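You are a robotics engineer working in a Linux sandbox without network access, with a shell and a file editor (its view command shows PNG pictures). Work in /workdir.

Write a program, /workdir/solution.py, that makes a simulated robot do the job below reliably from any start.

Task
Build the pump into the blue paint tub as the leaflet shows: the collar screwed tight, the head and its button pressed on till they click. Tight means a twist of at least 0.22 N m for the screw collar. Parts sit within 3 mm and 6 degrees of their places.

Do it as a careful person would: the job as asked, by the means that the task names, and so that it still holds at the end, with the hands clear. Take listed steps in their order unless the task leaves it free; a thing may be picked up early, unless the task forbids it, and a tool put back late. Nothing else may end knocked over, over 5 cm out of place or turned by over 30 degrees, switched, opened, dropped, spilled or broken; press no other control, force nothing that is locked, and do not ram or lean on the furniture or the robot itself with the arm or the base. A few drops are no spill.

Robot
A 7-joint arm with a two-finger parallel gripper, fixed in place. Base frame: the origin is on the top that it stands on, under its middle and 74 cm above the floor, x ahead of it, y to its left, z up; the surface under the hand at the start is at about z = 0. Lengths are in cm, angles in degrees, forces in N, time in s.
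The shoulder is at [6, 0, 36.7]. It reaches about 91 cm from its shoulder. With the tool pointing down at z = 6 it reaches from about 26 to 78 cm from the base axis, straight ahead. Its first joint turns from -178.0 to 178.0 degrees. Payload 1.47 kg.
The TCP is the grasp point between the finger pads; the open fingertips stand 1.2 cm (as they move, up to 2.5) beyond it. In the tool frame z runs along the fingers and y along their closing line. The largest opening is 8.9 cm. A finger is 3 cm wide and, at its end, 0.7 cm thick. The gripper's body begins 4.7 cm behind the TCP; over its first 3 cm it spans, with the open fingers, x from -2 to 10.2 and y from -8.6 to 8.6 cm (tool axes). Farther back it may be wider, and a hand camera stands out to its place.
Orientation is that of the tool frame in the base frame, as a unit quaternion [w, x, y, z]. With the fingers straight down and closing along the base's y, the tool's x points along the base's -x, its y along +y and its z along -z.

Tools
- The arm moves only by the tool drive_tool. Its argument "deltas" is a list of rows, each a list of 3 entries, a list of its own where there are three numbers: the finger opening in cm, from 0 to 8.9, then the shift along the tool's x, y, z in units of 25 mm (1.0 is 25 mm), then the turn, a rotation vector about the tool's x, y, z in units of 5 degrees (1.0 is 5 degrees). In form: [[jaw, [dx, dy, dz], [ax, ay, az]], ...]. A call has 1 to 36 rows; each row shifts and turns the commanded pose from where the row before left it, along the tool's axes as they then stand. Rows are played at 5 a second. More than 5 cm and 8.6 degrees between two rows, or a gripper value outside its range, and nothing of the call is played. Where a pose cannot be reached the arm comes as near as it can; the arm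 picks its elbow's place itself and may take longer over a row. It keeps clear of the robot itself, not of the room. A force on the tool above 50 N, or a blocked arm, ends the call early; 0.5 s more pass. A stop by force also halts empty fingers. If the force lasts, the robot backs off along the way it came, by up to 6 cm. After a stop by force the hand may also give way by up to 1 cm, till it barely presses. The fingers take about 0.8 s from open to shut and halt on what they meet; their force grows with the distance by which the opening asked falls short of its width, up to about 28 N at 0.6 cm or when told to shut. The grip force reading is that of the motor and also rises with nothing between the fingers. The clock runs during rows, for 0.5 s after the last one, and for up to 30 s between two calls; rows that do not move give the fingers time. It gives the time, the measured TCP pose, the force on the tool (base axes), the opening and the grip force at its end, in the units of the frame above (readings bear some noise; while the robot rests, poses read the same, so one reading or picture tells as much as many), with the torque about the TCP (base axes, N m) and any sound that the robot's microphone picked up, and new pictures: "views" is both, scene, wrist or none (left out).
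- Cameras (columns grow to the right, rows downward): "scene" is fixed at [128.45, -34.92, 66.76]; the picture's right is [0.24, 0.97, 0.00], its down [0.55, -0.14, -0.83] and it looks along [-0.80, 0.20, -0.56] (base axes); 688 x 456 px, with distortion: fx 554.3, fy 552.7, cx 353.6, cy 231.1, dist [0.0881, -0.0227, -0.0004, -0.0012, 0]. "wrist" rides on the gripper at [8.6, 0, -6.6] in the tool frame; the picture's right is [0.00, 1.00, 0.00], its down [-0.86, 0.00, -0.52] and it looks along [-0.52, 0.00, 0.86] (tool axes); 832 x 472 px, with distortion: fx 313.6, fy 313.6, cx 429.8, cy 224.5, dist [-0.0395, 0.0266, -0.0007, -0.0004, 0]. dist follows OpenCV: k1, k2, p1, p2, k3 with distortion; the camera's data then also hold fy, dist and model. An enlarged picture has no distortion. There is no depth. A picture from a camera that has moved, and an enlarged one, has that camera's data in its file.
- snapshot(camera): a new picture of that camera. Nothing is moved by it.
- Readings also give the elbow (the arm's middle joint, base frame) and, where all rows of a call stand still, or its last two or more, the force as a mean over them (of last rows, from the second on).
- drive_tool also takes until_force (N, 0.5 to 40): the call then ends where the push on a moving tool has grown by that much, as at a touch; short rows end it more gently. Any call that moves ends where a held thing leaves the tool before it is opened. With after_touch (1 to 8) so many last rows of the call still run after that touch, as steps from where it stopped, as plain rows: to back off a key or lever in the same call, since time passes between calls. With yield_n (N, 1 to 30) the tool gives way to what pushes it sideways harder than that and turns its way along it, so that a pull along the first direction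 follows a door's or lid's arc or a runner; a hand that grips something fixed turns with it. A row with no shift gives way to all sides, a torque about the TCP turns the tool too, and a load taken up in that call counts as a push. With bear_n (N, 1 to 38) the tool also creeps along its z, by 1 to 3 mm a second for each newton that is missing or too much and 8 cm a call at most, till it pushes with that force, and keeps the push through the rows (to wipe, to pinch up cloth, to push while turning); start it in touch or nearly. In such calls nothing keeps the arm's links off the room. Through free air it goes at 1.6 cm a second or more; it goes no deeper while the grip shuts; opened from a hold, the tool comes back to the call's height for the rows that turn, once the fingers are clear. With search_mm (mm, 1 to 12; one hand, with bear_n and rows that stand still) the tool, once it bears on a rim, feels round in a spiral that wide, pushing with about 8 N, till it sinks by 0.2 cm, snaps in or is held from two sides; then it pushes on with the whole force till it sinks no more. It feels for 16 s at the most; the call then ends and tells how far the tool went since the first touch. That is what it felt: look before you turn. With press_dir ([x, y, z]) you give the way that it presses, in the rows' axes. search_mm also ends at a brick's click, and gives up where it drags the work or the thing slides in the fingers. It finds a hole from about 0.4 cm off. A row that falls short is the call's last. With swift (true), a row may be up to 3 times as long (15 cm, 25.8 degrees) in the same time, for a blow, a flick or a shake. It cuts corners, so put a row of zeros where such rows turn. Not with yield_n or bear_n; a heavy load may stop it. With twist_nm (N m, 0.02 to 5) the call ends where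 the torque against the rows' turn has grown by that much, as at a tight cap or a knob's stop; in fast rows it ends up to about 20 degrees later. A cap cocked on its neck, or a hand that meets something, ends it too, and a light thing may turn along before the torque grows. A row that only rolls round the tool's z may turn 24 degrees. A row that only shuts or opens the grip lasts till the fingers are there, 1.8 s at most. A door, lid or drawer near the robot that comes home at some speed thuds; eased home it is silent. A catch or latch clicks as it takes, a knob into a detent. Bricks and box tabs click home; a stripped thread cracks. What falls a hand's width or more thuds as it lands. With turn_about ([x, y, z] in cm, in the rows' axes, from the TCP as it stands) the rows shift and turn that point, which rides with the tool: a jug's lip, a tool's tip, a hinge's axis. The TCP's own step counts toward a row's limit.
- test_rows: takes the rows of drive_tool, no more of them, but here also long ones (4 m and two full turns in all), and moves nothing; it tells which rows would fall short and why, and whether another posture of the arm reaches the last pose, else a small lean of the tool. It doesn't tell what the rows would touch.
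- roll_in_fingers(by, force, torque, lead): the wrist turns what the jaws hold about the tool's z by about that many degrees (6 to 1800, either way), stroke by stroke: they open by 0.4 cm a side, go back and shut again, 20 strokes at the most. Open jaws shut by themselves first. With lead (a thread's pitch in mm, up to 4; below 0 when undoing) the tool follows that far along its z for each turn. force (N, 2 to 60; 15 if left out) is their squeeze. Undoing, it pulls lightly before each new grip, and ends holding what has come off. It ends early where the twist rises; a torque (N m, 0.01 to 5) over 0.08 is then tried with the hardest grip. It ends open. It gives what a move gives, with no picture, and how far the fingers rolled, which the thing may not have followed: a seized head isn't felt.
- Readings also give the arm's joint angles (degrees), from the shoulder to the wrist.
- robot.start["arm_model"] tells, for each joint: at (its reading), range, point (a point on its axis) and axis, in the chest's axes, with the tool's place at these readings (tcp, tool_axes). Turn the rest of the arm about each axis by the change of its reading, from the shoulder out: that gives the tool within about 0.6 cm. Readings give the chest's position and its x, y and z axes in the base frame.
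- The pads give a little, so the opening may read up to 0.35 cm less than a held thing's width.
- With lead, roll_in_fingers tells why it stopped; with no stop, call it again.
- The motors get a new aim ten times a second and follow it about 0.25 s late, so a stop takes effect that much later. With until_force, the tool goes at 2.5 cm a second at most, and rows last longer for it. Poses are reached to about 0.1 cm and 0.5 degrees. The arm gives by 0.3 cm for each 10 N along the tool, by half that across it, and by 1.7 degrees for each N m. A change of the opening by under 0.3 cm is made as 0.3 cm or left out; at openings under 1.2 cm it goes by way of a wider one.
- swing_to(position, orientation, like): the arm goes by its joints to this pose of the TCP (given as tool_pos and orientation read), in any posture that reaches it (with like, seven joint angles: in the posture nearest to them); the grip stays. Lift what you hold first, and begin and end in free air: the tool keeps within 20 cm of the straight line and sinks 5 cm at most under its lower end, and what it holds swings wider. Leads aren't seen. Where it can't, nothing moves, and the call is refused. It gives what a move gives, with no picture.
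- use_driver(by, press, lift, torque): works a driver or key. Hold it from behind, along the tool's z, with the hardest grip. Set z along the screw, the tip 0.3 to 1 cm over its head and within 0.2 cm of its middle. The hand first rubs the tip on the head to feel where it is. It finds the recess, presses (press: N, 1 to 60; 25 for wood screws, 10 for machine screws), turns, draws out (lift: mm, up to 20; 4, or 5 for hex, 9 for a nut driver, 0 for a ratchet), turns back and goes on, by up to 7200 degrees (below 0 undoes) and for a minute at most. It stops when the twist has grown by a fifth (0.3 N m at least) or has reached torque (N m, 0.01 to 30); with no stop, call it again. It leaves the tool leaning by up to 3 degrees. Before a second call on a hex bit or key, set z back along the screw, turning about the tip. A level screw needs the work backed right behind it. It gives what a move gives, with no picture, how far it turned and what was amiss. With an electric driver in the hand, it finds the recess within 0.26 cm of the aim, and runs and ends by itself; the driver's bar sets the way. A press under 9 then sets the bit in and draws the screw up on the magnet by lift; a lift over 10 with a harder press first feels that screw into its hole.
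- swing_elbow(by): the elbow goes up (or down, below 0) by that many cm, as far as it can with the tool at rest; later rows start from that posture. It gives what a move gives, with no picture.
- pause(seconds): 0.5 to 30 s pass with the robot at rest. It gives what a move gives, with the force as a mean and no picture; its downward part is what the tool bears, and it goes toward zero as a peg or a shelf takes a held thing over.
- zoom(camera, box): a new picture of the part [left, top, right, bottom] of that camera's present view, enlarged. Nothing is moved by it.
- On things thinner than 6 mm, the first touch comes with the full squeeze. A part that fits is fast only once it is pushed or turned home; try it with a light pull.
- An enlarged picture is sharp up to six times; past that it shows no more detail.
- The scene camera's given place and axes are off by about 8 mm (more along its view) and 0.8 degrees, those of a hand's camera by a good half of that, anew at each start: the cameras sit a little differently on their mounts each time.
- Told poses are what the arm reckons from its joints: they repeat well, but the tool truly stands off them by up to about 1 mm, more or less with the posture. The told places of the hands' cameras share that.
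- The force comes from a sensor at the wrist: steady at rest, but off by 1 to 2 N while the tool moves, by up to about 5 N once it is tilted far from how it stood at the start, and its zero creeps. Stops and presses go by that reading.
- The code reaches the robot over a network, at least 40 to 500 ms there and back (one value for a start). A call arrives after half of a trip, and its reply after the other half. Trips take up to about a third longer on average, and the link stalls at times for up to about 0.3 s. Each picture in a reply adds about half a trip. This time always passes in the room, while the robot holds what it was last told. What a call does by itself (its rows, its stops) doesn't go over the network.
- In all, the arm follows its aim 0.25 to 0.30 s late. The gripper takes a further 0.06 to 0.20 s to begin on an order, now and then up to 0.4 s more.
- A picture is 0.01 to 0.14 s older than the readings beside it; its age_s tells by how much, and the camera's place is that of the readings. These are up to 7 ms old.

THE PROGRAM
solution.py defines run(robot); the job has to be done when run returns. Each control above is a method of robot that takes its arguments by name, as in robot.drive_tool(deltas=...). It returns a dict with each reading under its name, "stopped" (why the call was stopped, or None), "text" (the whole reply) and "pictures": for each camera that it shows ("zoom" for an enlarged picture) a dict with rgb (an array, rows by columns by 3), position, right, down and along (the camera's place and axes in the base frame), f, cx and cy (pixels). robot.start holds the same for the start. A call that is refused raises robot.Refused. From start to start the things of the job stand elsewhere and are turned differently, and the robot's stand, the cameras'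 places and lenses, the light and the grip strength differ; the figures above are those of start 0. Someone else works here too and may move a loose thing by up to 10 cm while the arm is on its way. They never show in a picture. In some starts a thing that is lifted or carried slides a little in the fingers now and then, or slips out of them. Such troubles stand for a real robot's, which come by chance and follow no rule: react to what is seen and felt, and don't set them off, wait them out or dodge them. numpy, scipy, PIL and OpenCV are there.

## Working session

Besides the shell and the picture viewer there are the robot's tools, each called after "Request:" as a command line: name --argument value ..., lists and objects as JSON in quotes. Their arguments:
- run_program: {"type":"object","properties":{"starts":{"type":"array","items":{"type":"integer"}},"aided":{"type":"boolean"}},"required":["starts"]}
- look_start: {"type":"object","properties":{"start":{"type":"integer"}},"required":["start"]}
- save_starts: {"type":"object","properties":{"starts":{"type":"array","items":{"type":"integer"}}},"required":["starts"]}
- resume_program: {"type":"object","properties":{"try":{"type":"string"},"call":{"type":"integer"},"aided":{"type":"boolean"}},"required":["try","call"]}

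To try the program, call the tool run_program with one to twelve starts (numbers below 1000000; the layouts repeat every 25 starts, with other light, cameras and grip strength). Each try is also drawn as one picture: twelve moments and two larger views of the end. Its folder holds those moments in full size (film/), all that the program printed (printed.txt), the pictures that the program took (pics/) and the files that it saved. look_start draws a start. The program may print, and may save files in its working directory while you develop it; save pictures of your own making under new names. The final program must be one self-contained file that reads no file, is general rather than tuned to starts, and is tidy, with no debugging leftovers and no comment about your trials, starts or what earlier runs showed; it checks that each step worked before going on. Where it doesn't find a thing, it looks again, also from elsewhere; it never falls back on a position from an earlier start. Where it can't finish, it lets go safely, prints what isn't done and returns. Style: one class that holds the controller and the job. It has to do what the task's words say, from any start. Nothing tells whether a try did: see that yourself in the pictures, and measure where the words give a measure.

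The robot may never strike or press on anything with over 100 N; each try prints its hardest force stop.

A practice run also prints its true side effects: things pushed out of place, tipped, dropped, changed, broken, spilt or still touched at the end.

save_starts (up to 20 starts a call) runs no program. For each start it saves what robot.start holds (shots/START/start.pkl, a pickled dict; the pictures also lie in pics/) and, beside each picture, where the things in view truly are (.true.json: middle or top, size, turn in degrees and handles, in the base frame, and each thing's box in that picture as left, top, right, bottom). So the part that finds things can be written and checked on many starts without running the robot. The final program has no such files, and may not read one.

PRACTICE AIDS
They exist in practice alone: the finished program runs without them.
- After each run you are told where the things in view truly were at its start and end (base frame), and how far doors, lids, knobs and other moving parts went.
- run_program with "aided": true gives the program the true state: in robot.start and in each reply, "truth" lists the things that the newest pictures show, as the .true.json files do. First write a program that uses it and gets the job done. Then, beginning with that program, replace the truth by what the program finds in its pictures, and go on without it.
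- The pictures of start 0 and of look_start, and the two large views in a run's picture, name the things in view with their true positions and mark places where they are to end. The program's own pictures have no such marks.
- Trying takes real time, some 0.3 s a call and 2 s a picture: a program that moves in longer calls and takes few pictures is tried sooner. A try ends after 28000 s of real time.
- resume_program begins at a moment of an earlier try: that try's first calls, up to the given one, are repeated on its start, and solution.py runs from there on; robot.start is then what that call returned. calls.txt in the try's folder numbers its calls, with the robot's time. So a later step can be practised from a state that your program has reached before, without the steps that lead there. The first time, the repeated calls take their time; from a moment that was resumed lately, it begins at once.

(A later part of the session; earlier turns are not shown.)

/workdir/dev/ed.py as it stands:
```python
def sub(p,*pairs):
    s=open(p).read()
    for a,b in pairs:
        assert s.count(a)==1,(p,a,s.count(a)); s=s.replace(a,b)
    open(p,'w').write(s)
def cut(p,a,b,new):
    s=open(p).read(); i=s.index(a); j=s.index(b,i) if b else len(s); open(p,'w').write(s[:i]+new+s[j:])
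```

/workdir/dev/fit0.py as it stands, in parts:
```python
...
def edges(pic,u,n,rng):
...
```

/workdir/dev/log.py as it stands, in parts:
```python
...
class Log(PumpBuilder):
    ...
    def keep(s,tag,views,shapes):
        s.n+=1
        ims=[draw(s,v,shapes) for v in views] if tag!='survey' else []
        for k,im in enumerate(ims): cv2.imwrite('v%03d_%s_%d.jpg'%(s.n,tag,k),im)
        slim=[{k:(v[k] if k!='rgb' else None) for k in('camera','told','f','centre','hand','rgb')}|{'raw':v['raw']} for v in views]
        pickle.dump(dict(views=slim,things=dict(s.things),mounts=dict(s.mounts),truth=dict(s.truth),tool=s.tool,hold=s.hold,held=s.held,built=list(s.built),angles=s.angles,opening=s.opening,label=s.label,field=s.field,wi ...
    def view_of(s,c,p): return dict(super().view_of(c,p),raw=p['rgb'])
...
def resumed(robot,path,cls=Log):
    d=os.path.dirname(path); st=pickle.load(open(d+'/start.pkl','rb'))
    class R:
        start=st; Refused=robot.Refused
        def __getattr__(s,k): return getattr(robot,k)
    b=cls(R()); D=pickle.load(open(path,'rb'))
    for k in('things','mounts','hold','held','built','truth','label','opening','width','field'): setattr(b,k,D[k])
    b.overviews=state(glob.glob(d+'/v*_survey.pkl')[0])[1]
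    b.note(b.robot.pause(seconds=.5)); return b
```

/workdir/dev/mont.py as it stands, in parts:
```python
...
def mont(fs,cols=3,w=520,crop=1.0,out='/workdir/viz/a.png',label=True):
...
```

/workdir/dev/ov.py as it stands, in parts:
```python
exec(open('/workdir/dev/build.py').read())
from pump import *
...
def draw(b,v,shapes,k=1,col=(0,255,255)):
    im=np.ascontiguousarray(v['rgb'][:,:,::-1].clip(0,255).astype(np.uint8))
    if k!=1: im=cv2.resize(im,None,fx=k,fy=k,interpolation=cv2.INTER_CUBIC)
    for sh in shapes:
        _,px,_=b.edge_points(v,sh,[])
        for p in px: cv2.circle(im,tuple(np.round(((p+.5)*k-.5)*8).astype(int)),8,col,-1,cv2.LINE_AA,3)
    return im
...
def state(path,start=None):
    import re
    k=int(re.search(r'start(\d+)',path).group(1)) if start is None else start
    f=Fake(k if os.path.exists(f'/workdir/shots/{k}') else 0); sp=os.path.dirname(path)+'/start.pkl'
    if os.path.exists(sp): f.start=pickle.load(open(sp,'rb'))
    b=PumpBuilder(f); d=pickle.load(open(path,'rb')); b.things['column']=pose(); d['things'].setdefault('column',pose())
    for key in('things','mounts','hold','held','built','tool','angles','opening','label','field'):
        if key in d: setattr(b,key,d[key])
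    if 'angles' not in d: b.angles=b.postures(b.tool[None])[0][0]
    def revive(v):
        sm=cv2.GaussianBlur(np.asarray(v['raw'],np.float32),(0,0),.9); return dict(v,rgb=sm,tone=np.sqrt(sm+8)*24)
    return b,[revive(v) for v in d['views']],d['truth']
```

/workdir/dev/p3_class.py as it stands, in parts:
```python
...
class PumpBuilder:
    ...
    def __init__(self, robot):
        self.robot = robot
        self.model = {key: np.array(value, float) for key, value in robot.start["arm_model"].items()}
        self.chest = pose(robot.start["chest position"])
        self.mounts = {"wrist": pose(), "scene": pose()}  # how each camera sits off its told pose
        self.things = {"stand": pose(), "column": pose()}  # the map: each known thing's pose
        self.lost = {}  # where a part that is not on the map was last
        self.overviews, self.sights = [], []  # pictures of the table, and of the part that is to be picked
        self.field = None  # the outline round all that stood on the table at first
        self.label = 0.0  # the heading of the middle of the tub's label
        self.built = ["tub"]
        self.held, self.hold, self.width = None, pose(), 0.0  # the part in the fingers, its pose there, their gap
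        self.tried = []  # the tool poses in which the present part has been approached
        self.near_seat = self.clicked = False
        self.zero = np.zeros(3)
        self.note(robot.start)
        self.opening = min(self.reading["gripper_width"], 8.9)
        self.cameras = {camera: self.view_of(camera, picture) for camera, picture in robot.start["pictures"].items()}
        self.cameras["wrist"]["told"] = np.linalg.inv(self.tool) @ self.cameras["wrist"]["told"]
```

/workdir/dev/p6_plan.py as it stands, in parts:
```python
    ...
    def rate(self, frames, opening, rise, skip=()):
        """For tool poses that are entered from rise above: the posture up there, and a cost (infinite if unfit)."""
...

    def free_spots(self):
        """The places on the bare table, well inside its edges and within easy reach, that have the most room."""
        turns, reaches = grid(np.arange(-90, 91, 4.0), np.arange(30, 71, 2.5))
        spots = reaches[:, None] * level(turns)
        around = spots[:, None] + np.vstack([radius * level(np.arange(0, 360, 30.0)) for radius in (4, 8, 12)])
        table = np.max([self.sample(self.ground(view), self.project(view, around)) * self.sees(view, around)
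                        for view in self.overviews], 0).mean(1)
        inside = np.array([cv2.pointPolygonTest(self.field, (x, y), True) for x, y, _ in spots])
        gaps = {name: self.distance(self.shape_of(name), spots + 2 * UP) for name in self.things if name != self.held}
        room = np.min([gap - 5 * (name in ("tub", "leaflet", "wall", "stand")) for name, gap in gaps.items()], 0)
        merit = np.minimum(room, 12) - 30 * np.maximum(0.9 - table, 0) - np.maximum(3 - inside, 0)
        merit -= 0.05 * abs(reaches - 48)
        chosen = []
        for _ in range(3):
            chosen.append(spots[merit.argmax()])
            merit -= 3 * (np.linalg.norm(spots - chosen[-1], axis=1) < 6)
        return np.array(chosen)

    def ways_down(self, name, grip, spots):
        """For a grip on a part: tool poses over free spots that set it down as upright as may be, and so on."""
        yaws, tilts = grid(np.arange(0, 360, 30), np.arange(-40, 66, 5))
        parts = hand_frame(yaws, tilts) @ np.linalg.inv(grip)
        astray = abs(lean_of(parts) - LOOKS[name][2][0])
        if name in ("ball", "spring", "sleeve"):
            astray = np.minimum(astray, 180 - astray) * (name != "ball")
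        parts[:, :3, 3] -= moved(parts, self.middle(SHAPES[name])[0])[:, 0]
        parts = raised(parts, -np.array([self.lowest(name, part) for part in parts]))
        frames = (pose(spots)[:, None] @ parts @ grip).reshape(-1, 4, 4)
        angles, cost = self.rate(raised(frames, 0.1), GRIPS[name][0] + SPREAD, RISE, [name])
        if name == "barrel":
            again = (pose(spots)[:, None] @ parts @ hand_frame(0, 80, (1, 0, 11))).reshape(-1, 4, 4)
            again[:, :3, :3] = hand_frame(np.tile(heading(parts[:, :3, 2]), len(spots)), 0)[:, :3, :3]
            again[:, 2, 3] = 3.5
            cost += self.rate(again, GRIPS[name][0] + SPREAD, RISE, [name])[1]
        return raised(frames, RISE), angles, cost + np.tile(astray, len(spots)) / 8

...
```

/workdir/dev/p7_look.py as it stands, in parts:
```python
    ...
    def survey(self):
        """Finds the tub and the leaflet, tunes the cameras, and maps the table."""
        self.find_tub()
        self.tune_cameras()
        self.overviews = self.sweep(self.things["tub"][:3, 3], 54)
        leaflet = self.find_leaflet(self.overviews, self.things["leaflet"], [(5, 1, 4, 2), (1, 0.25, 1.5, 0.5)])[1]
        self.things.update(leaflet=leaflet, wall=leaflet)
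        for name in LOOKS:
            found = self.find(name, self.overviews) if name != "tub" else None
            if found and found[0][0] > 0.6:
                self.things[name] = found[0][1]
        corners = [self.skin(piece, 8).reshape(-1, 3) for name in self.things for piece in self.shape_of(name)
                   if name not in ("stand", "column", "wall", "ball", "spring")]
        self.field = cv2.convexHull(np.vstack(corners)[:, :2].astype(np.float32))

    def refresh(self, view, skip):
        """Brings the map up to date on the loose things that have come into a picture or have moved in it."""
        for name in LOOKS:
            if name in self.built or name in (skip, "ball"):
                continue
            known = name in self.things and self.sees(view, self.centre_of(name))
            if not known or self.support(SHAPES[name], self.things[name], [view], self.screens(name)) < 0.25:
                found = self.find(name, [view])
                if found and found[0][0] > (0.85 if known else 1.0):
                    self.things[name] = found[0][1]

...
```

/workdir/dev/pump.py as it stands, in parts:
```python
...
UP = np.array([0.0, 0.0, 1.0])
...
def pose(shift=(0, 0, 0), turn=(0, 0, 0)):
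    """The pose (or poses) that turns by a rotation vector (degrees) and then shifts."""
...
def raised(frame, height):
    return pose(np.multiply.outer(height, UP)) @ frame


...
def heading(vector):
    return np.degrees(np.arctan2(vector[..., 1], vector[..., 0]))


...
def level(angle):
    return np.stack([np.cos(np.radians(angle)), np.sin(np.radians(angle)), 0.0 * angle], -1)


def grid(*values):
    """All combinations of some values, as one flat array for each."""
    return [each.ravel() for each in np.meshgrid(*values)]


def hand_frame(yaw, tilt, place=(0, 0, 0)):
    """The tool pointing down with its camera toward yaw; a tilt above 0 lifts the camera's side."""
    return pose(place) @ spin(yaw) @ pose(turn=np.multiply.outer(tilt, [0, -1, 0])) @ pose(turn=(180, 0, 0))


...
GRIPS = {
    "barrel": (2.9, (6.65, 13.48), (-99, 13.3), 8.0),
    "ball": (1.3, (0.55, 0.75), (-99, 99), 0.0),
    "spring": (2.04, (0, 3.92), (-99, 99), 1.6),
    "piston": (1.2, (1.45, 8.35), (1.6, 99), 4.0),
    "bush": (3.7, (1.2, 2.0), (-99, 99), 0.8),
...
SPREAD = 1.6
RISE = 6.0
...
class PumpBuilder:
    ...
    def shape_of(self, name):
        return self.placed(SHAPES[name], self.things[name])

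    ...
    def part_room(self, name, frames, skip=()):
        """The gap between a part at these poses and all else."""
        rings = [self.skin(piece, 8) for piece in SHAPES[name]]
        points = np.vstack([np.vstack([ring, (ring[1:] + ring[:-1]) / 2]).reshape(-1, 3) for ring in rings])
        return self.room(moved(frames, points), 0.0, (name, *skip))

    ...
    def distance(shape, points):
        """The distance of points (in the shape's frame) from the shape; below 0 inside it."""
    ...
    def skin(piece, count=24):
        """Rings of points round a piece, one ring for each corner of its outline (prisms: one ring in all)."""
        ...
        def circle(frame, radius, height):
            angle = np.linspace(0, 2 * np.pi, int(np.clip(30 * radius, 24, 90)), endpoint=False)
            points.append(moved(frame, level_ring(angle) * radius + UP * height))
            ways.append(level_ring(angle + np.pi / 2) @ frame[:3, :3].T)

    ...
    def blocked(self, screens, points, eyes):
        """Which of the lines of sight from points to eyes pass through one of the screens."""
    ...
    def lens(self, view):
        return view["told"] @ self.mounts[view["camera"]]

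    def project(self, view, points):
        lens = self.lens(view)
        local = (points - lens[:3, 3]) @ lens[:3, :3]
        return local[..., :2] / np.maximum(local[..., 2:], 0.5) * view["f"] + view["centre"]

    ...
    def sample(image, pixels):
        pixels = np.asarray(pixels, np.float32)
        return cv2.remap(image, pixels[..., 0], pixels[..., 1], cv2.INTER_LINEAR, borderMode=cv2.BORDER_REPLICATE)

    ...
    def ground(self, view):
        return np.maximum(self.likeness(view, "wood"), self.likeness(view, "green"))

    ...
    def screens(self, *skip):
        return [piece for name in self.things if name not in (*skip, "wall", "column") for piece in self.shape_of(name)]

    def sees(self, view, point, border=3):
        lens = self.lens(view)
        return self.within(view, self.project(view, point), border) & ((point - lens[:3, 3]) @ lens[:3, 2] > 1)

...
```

View /workdir/viz/a.png

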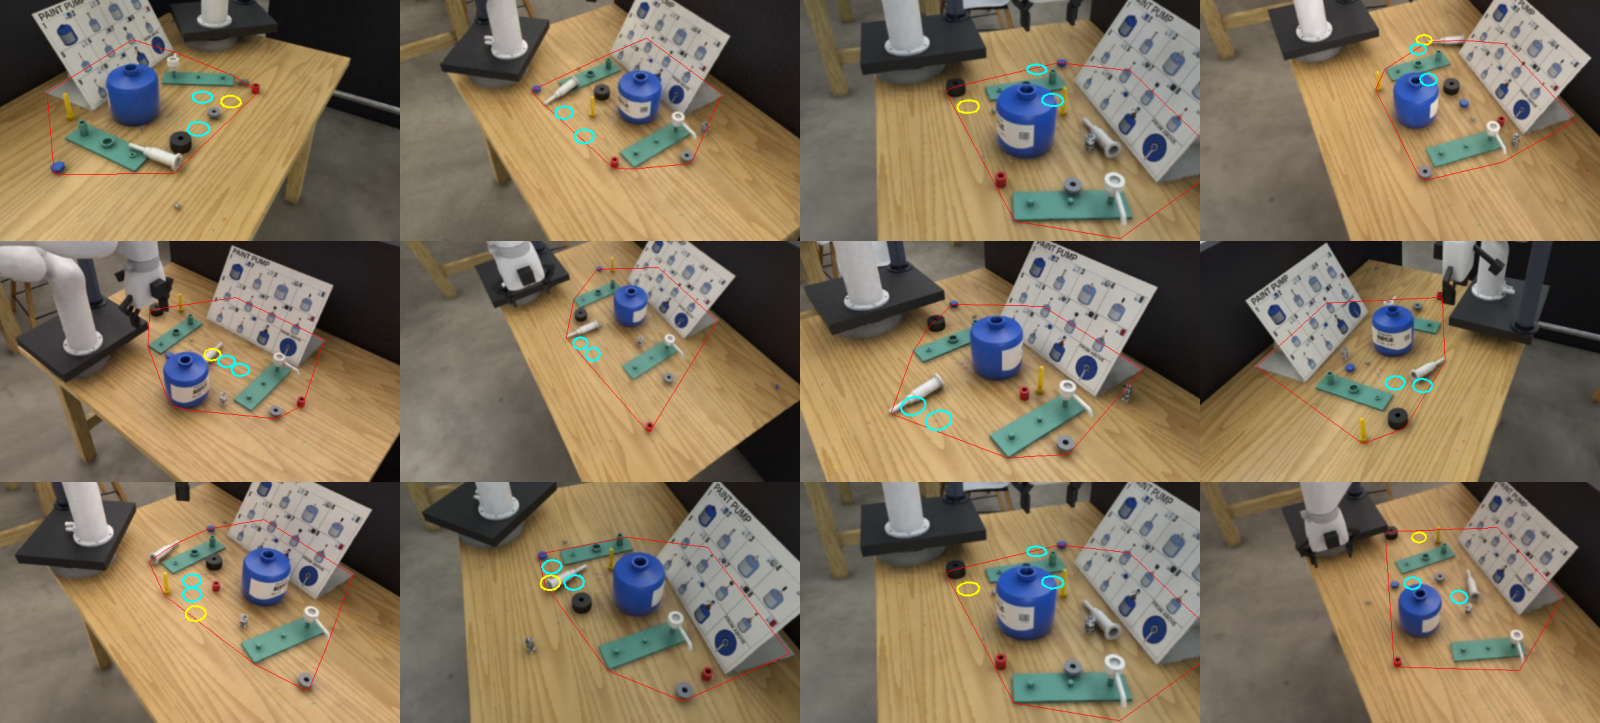

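```bash
cd /workdir/dev; cat > /tmp/e.py <<'E'
import sys; sys.path.insert(0,'/workdir/dev')
from ed import *
cut('p7_look.py','        corners = [self.skin(piece, 8)','    def refresh','''        self.table = self.bare_table()

    def bare_table(self):
        """Places all over the table, as far as the overviews show it, that are well inside its edges."""
        x, y = grid(np.arange(-12, 97, 2.5), np.arange(-96, 97, 2.5))
        spots, votes = np.c_[x, y, 0 * x], 0.0
        for view in self.overviews:
            shown = self.sees(view, spots) & ~self.blocked(self.screens(), spots, self.lens(view)[:3, 3])
            votes += shown * (self.sample(self.ground(view), self.project(view, spots[None]))[0] - 0.5)
        corners = [self.skin(piece, 8).reshape(-1, 3) for piece in self.screens("stand", "ball", "spring")]
        hull = cv2.convexHull(np.vstack(corners)[:, :2].astype(np.float32))
        table = (votes > 0) | np.array([cv2.pointPolygonTest(hull, (x, y), False) > 0 for x, y, _ in spots])
        table = cv2.medianBlur(table.reshape(len(set(y)), -1).astype(np.uint8), 3)
        return spots[cv2.distanceTransform(table, cv2.DIST_L2, 5).ravel() * 2.5 > 12]

''')
sub('p3_class.py',('self.field = None  # the outline round all that stood on the table at first','self.table = np.zeros((0, 3))  # places on the table that are well inside its edges'))
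cut('p6_plan.py','    def free_spots(self):','    def ways_down','''    def free_spots(self):
        """Three places on the table, within easy reach, that have the most room round them."""
        spots, reach = self.table, np.linalg.norm(self.table, axis=1)
        gaps = {name: self.distance(self.shape_of(name), spots + 2 * UP) for name in self.things if name != self.held}
        room = np.min([gap - 6 * (name in ("tub", "leaflet", "wall", "stand")) for name, gap in gaps.items()], 0)
        merit = np.minimum(room, 11) - (abs(reach - 49) / 14) ** 3 - np.maximum(abs(heading(spots)) - 80, 0)
        chosen = []
        for _ in range(3):
            chosen.append(spots[merit.argmax()])
            merit -= 10 * (np.linalg.norm(spots - chosen[-1], axis=1) < 6)
        return np.array(chosen)

''')
sub('p6_plan.py',('''        frames = (pose(spots)[:, None] @ parts @ grip).reshape(-1, 4, 4)
        angles, cost = self.rate(raised(frames, 0.1), GRIPS[name][0] + SPREAD, RISE, [name])
        if name == "barrel":
            again = (pose(spots)[:, None] @ parts @ hand_frame(0, 80, (1, 0, 11))).reshape(-1, 4, 4)
            again[:, :3, :3] = hand_frame(np.tile(heading(parts[:, :3, 2]), len(spots)), 0)[:, :3, :3]
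''','''        parts = (pose(spots)[:, None] @ parts).reshape(-1, 4, 4)
        frames = parts @ grip
        angles, cost = self.rate(raised(frames, 0.1), GRIPS[name][0] + SPREAD, RISE, [name])
        cost += np.where(self.part_room(name, raised(parts, 0.2)) > 1, 0, np.inf)
        if name == "barrel":
            again = parts @ hand_frame(0, 80, (1, 0, 11))
            again[:, :3, :3] = hand_frame(heading(parts[:, :3, 2]), 0)[:, :3, :3]
'''))
sub('log.py',("field=s.field,","table=s.table,"),("'width','field'): setattr","'width','table'): setattr"))
sub('ov.py',("'label','field'):","'label','table'):"))
E
python /tmp/e.py; cat > t30.py <<'E'
from ov import *
ims=[]
for p in sorted(glob.glob('/workdir/runs/01[78]_*/v001_survey.pkl')):
    b,V,T=state(p); b.overviews=V; t=time.time(); b.table=b.bare_table(); b.held='barrel'
    sp=b.free_spots(); v=b.cameras['scene']; im=draw(b,v,[])
    for x in b.project(v,b.table): cv2.circle(im,tuple(x.astype(int)),1,(0,0,255),-1)
    for k,x in enumerate(sp): cv2.polylines(im,[b.project(v,x+3*level(np.arange(0,360,30.))).astype(np.int32)],True,(255,255,0) if k else (0,255,255),2)
    ims.append(im[100:,50:640]); print(p[14:27],sp[:,:2].round().tolist(),'%.2f'%(time.time()-t))
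mont(ims[:12],4,400)
E
export OMP_NUM_THREADS=1; python t30.py
```

```text
017_start0/v0 [[38.0, 19.0], [53.0, 2.0], [60.0, -4.0]] 0.35
017_start10/v [[33.0, -36.0], [33.0, -28.0], [38.0, -41.0]] 0.40
017_start27/v [[53.0, -1.0], [60.0, 2.0], [38.0, -1.0]] 0.40
017_start28/v [[10.0, 49.0], [13.0, 42.0], [63.0, 2.0]] 0.50
017_start32/v [[66.0, 2.0], [68.0, 9.0], [33.0, 32.0]] 0.48
017_start34/v [[48.0, 9.0], [48.0, 2.0], [56.0, -1.0]] 0.52
017_start44/v [[48.0, -11.0], [53.0, -4.0], [43.0, -6.0]] 0.43
017_start5/v0 [[48.0, -11.0], [48.0, -4.0], [40.0, -11.0]] 0.50
018_start11/v [[38.0, -31.0], [36.0, 34.0], [30.0, 39.0]] 0.39
018_start12/v [[36.0, 34.0], [40.0, 29.0], [28.0, 34.0]] 0.41
018_start27/v [[53.0, -1.0], [60.0, -1.0], [38.0, -1.0]] 0.42
018_start6/v0 [[8.0, 42.0], [13.0, 36.0], [30.0, -1.0]] 0.40
018_start7/v0 [[63.0, -1.0], [66.0, 6.0], [70.0, 2.0]] 0.45
018_start8/v0 [[36.0, -34.0], [40.0, -38.0], [30.0, -28.0]] 0.37
```

View /workdir/viz/a.png

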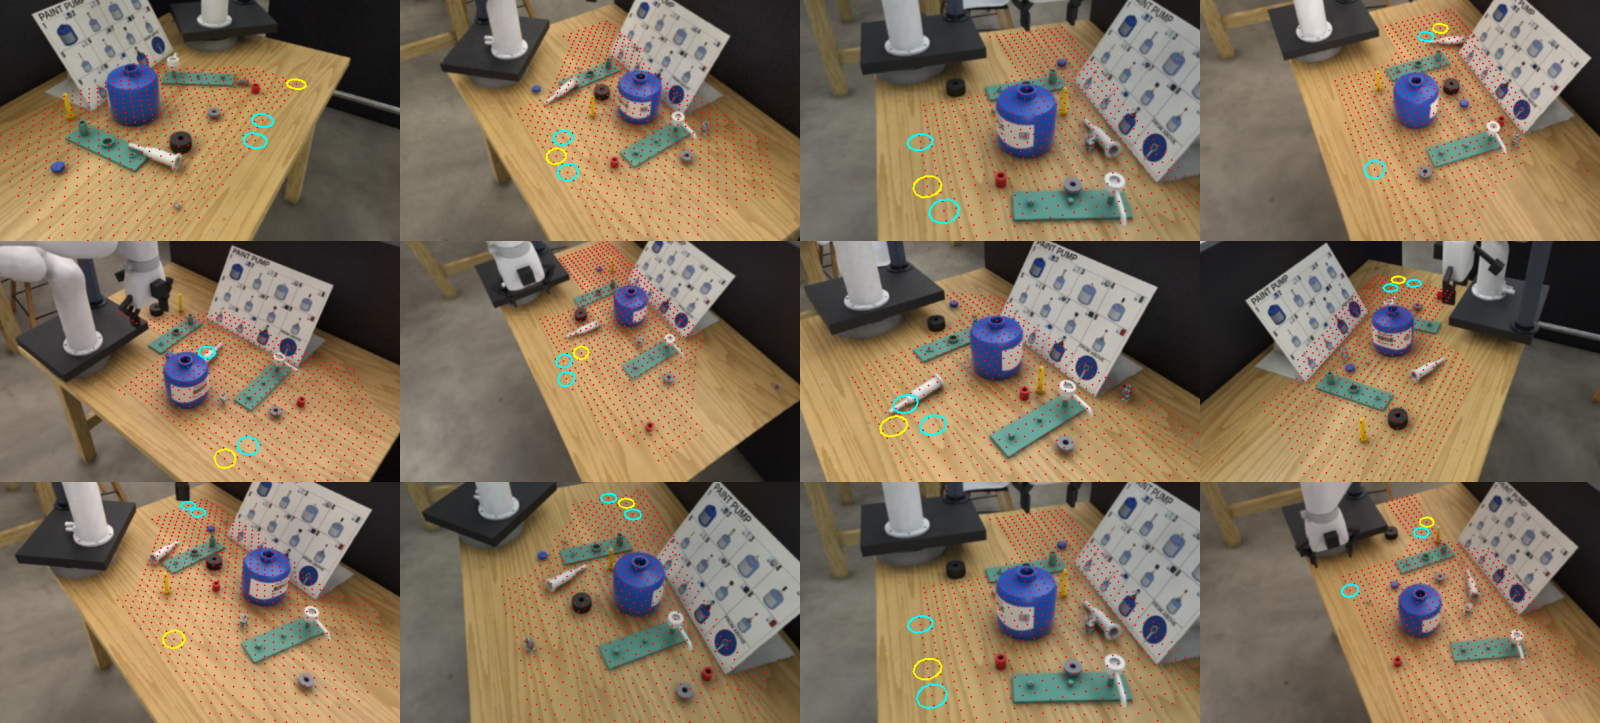

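```bash
cd /workdir/dev; ls -la; wc -l p[0-9]*_*.py; cat build.py; cat p0_head.py p1_geo.py
```

```text
total 448
drwxr-xr-x 5 agent agent  4096 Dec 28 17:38 .
drwxr-xr-x 8 agent agent  4096 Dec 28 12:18 ..
drwxr-xr-x 2 agent agent  4096 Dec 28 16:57 __pycache__
-rw-r--r-- 1 agent agent  1781 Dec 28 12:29 aid.py
drwxr-xr-x 2 agent agent  4096 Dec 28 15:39 bak1
drwxr-xr-x 2 agent agent  4096 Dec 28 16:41 bak2
-rw-r--r-- 1 agent agent   235 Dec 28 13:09 build.py
-rw-r--r-- 1 agent agent   914 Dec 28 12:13 d1.py
-rw-r--r-- 1 agent agent  2267 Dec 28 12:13 d2.py
-rw-r--r-- 1 agent agent  1109 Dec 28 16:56 drop.py
-rw-r--r-- 1 agent agent  2616 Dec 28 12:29 e1.py
-rw-r--r-- 1 agent agent   728 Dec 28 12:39 e2.py
-rw-r--r-- 1 agent agent   810 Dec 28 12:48 e3.py
-rw-r--r-- 1 agent agent  2867 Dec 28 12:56 e4.py
-rw-r--r-- 1 agent agent   275 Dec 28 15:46 ed.py
-rw-r--r-- 1 agent agent  4763 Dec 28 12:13 fit0.py
-rw-r--r-- 1 agent agent   941 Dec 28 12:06 gv.py
-rw-r--r-- 1 agent agent  2207 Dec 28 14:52 hd.py
-rw-r--r-- 1 agent agent   714 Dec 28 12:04 kin0.py
-rw-r--r-- 1 agent agent  3611 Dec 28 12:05 lib.py
-rw-r--r-- 1 agent agent  7478 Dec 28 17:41 log.py
-rw-r--r-- 1 agent agent   951 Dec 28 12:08 mont.py
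-rw-r--r-- 1 agent agent  6602 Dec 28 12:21 mounts.pkl
-rw-r--r-- 1 agent agent  2158 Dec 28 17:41 ov.py
-rw-r--r-- 1 agent agent   439 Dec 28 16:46 p0_head.py
-rw-r--r-- 1 agent agent  2107 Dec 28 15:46 p1_geo.py
-rw-r--r-- 1 agent agent  6473 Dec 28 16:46 p2_shapes.py
-rw-r--r-- 1 agent agent  1566 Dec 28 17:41 p3_class.py
-rw-r--r-- 1 agent agent 11568 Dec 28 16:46 p4_arm.py
-rw-r--r-- 1 agent agent 15093 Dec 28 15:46 p5_see.py
-rw-r--r-- 1 agent agent 12889 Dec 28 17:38 p5_spot.py
-rw-r--r-- 1 agent agent 10243 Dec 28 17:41 p6_plan.py
-rw-r--r-- 1 agent agent 16408 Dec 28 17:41 p7_look.py
-rw-r--r-- 1 agent agent 17707 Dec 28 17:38 p8_job.py
-rw-r--r-- 1 agent agent 94493 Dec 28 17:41 pump.py
-rw-r--r-- 1 agent agent  1204 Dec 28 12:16 survey0.py
-rw-r--r-- 1 agent agent   120 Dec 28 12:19 sv.py
-rw-r--r-- 1 agent agent   870 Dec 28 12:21 t1.py
-rw-r--r-- 1 agent agent   862 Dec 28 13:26 t10.py
-rw-r--r-- 1 agent agent  1027 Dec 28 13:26 t11.py
-rw-r--r-- 1 agent agent   501 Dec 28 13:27 t12.py
-rw-r--r-- 1 agent agent   246 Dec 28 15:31 t13.py
-rw-r--r-- 1 agent agent   834 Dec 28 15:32 t14.py
-rw-r--r-- 1 agent agent   537 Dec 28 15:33 t15.py
-rw-r--r-- 1 agent agent   703 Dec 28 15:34 t16.py
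-rw-r--r-- 1 agent agent   856 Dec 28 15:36 t17.py
-rw-r--r-- 1 agent agent   144 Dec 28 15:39 t18.py
-rw-r--r-- 1 agent agent  2375 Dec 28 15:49 t19.py
-rw-r--r-- 1 agent agent   595 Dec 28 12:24 t2.py
-rw-r--r-- 1 agent agent   375 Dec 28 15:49 t20.py
-rw-r--r-- 1 agent agent   695 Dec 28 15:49 t21.py
-rw-r--r-- 1 agent agent   977 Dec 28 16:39 t22.py
-rw-r--r-- 1 agent agent   919 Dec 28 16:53 t23.py
-rw-r--r-- 1 agent agent   743 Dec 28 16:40 t24.py
-rw-r--r-- 1 agent agent  3551 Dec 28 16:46 t25.py
-rw-r--r-- 1 agent agent  1294 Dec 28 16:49 t26.py
-rw-r--r-- 1 agent agent   977 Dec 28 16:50 t27.py
-rw-r--r-- 1 agent agent  1316 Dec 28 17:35 t28.py
-rw-r--r-- 1 agent agent   506 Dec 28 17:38 t29.py
-rw-r--r-- 1 agent agent   989 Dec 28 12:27 t3.py
-rw-r--r-- 1 agent agent   603 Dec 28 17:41 t30.py
-rw-r--r-- 1 agent agent  1021 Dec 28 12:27 t4.py
-rw-r--r-- 1 agent agent   991 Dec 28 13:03 t5.py
-rw-r--r-- 1 agent agent  1954 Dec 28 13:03 t6.py
-rw-r--r-- 1 agent agent   871 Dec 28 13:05 t7.py
-rw-r--r-- 1 agent agent  1588 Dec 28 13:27 t8.py
-rw-r--r-- 1 agent agent   556 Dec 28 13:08 t9.py
   14 p0_head.py
   64 p1_geo.py
  119 p2_shapes.py
   28 p3_class.py
  200 p4_arm.py
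  270 p5_see.py
  207 p5_spot.py
  161 p6_plan.py
  284 p7_look.py
  361 p8_job.py
 1708 total
import glob, os
src=''.join(open(f).read() for f in sorted(glob.glob('/workdir/dev/p[0-9]*_*.py')))
if not os.path.exists('/workdir/dev/pump.py') or open('/workdir/dev/pump.py').read()!=src: open('/workdir/dev/pump.py','w').write(src)
"""Builds the paint pump into the blue tub, in the order of the leaflet.

Lengths are in cm, angles in degrees and forces in N. A pose is a 4 x 4 matrix in the base frame.
A part's own frame has its origin under its middle and its z along its axis, upward as it is built in.
"""
import contextlib
import functools
import itertools

import cv2
import numpy as np
from scipy.spatial.transform import Rotation

UP = np.array([0.0, 0.0, 1.0])


def unit(v):
    return v / np.maximum(np.linalg.norm(v, axis=-1, keepdims=True), 1e-12)


def pose(shift=(0, 0, 0), turn=(0, 0, 0)):
    """The pose (or poses) that turns by a rotation vector (degrees) and then shifts."""
    shift, turn = np.broadcast_arrays(np.asarray(shift, float), np.asarray(turn, float))
    matrix = np.tile(np.eye(4), shift.shape[:-1] + (1, 1))
    matrix[..., :3, :3] = Rotation.from_rotvec(np.radians(turn).reshape(-1, 3)).as_matrix().reshape(*turn.shape, 3)
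    matrix[..., :3, 3] = shift
    return matrix


def spin(angle):
    return pose(turn=np.multiply.outer(angle, UP))


def raised(frame, height):
    return pose(np.multiply.outer(height, UP)) @ frame


def moved(frame, points):
    """Points of a frame (or of many frames) in the outer frame."""
    return points @ np.swapaxes(frame[..., :3, :3], -1, -2) + frame[..., None, :3, 3]


def turn_between(first, second):
    """The rotation vector (degrees, outer axes) that takes the first frame's axes to the second's."""
    change = second[..., :3, :3] @ np.swapaxes(first[..., :3, :3], -1, -2)
    return np.degrees(Rotation.from_matrix(change).as_rotvec())


def heading(vector):
    return np.degrees(np.arctan2(vector[..., 1], vector[..., 0]))


def lean_of(frame):
    """The angle between a frame's z and the vertical."""
    return np.degrees(np.arccos(np.clip(frame[..., 2, 2], -1, 1)))


def wrapped(angle):
    return (angle + 180) % 360 - 180


def level(angle):
    return np.stack([np.cos(np.radians(angle)), np.sin(np.radians(angle)), 0.0 * angle], -1)


def grid(*values):
    """All combinations of some values, as one flat array for each."""
    return [each.ravel() for each in np.meshgrid(*values)]


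def hand_frame(yaw, tilt, place=(0, 0, 0)):
    """The tool pointing down with its camera toward yaw; a tilt above 0 lifts the camera's side."""
    return pose(place) @ spin(yaw) @ pose(turn=np.multiply.outer(tilt, [0, -1, 0])) @ pose(turn=(180, 0, 0))


def fingertip(opening):
    """How far the fingertips stand beyond the TCP."""
    return np.sqrt(30.25 - (opening / 2 - 0.9) ** 2) - 2.99
```

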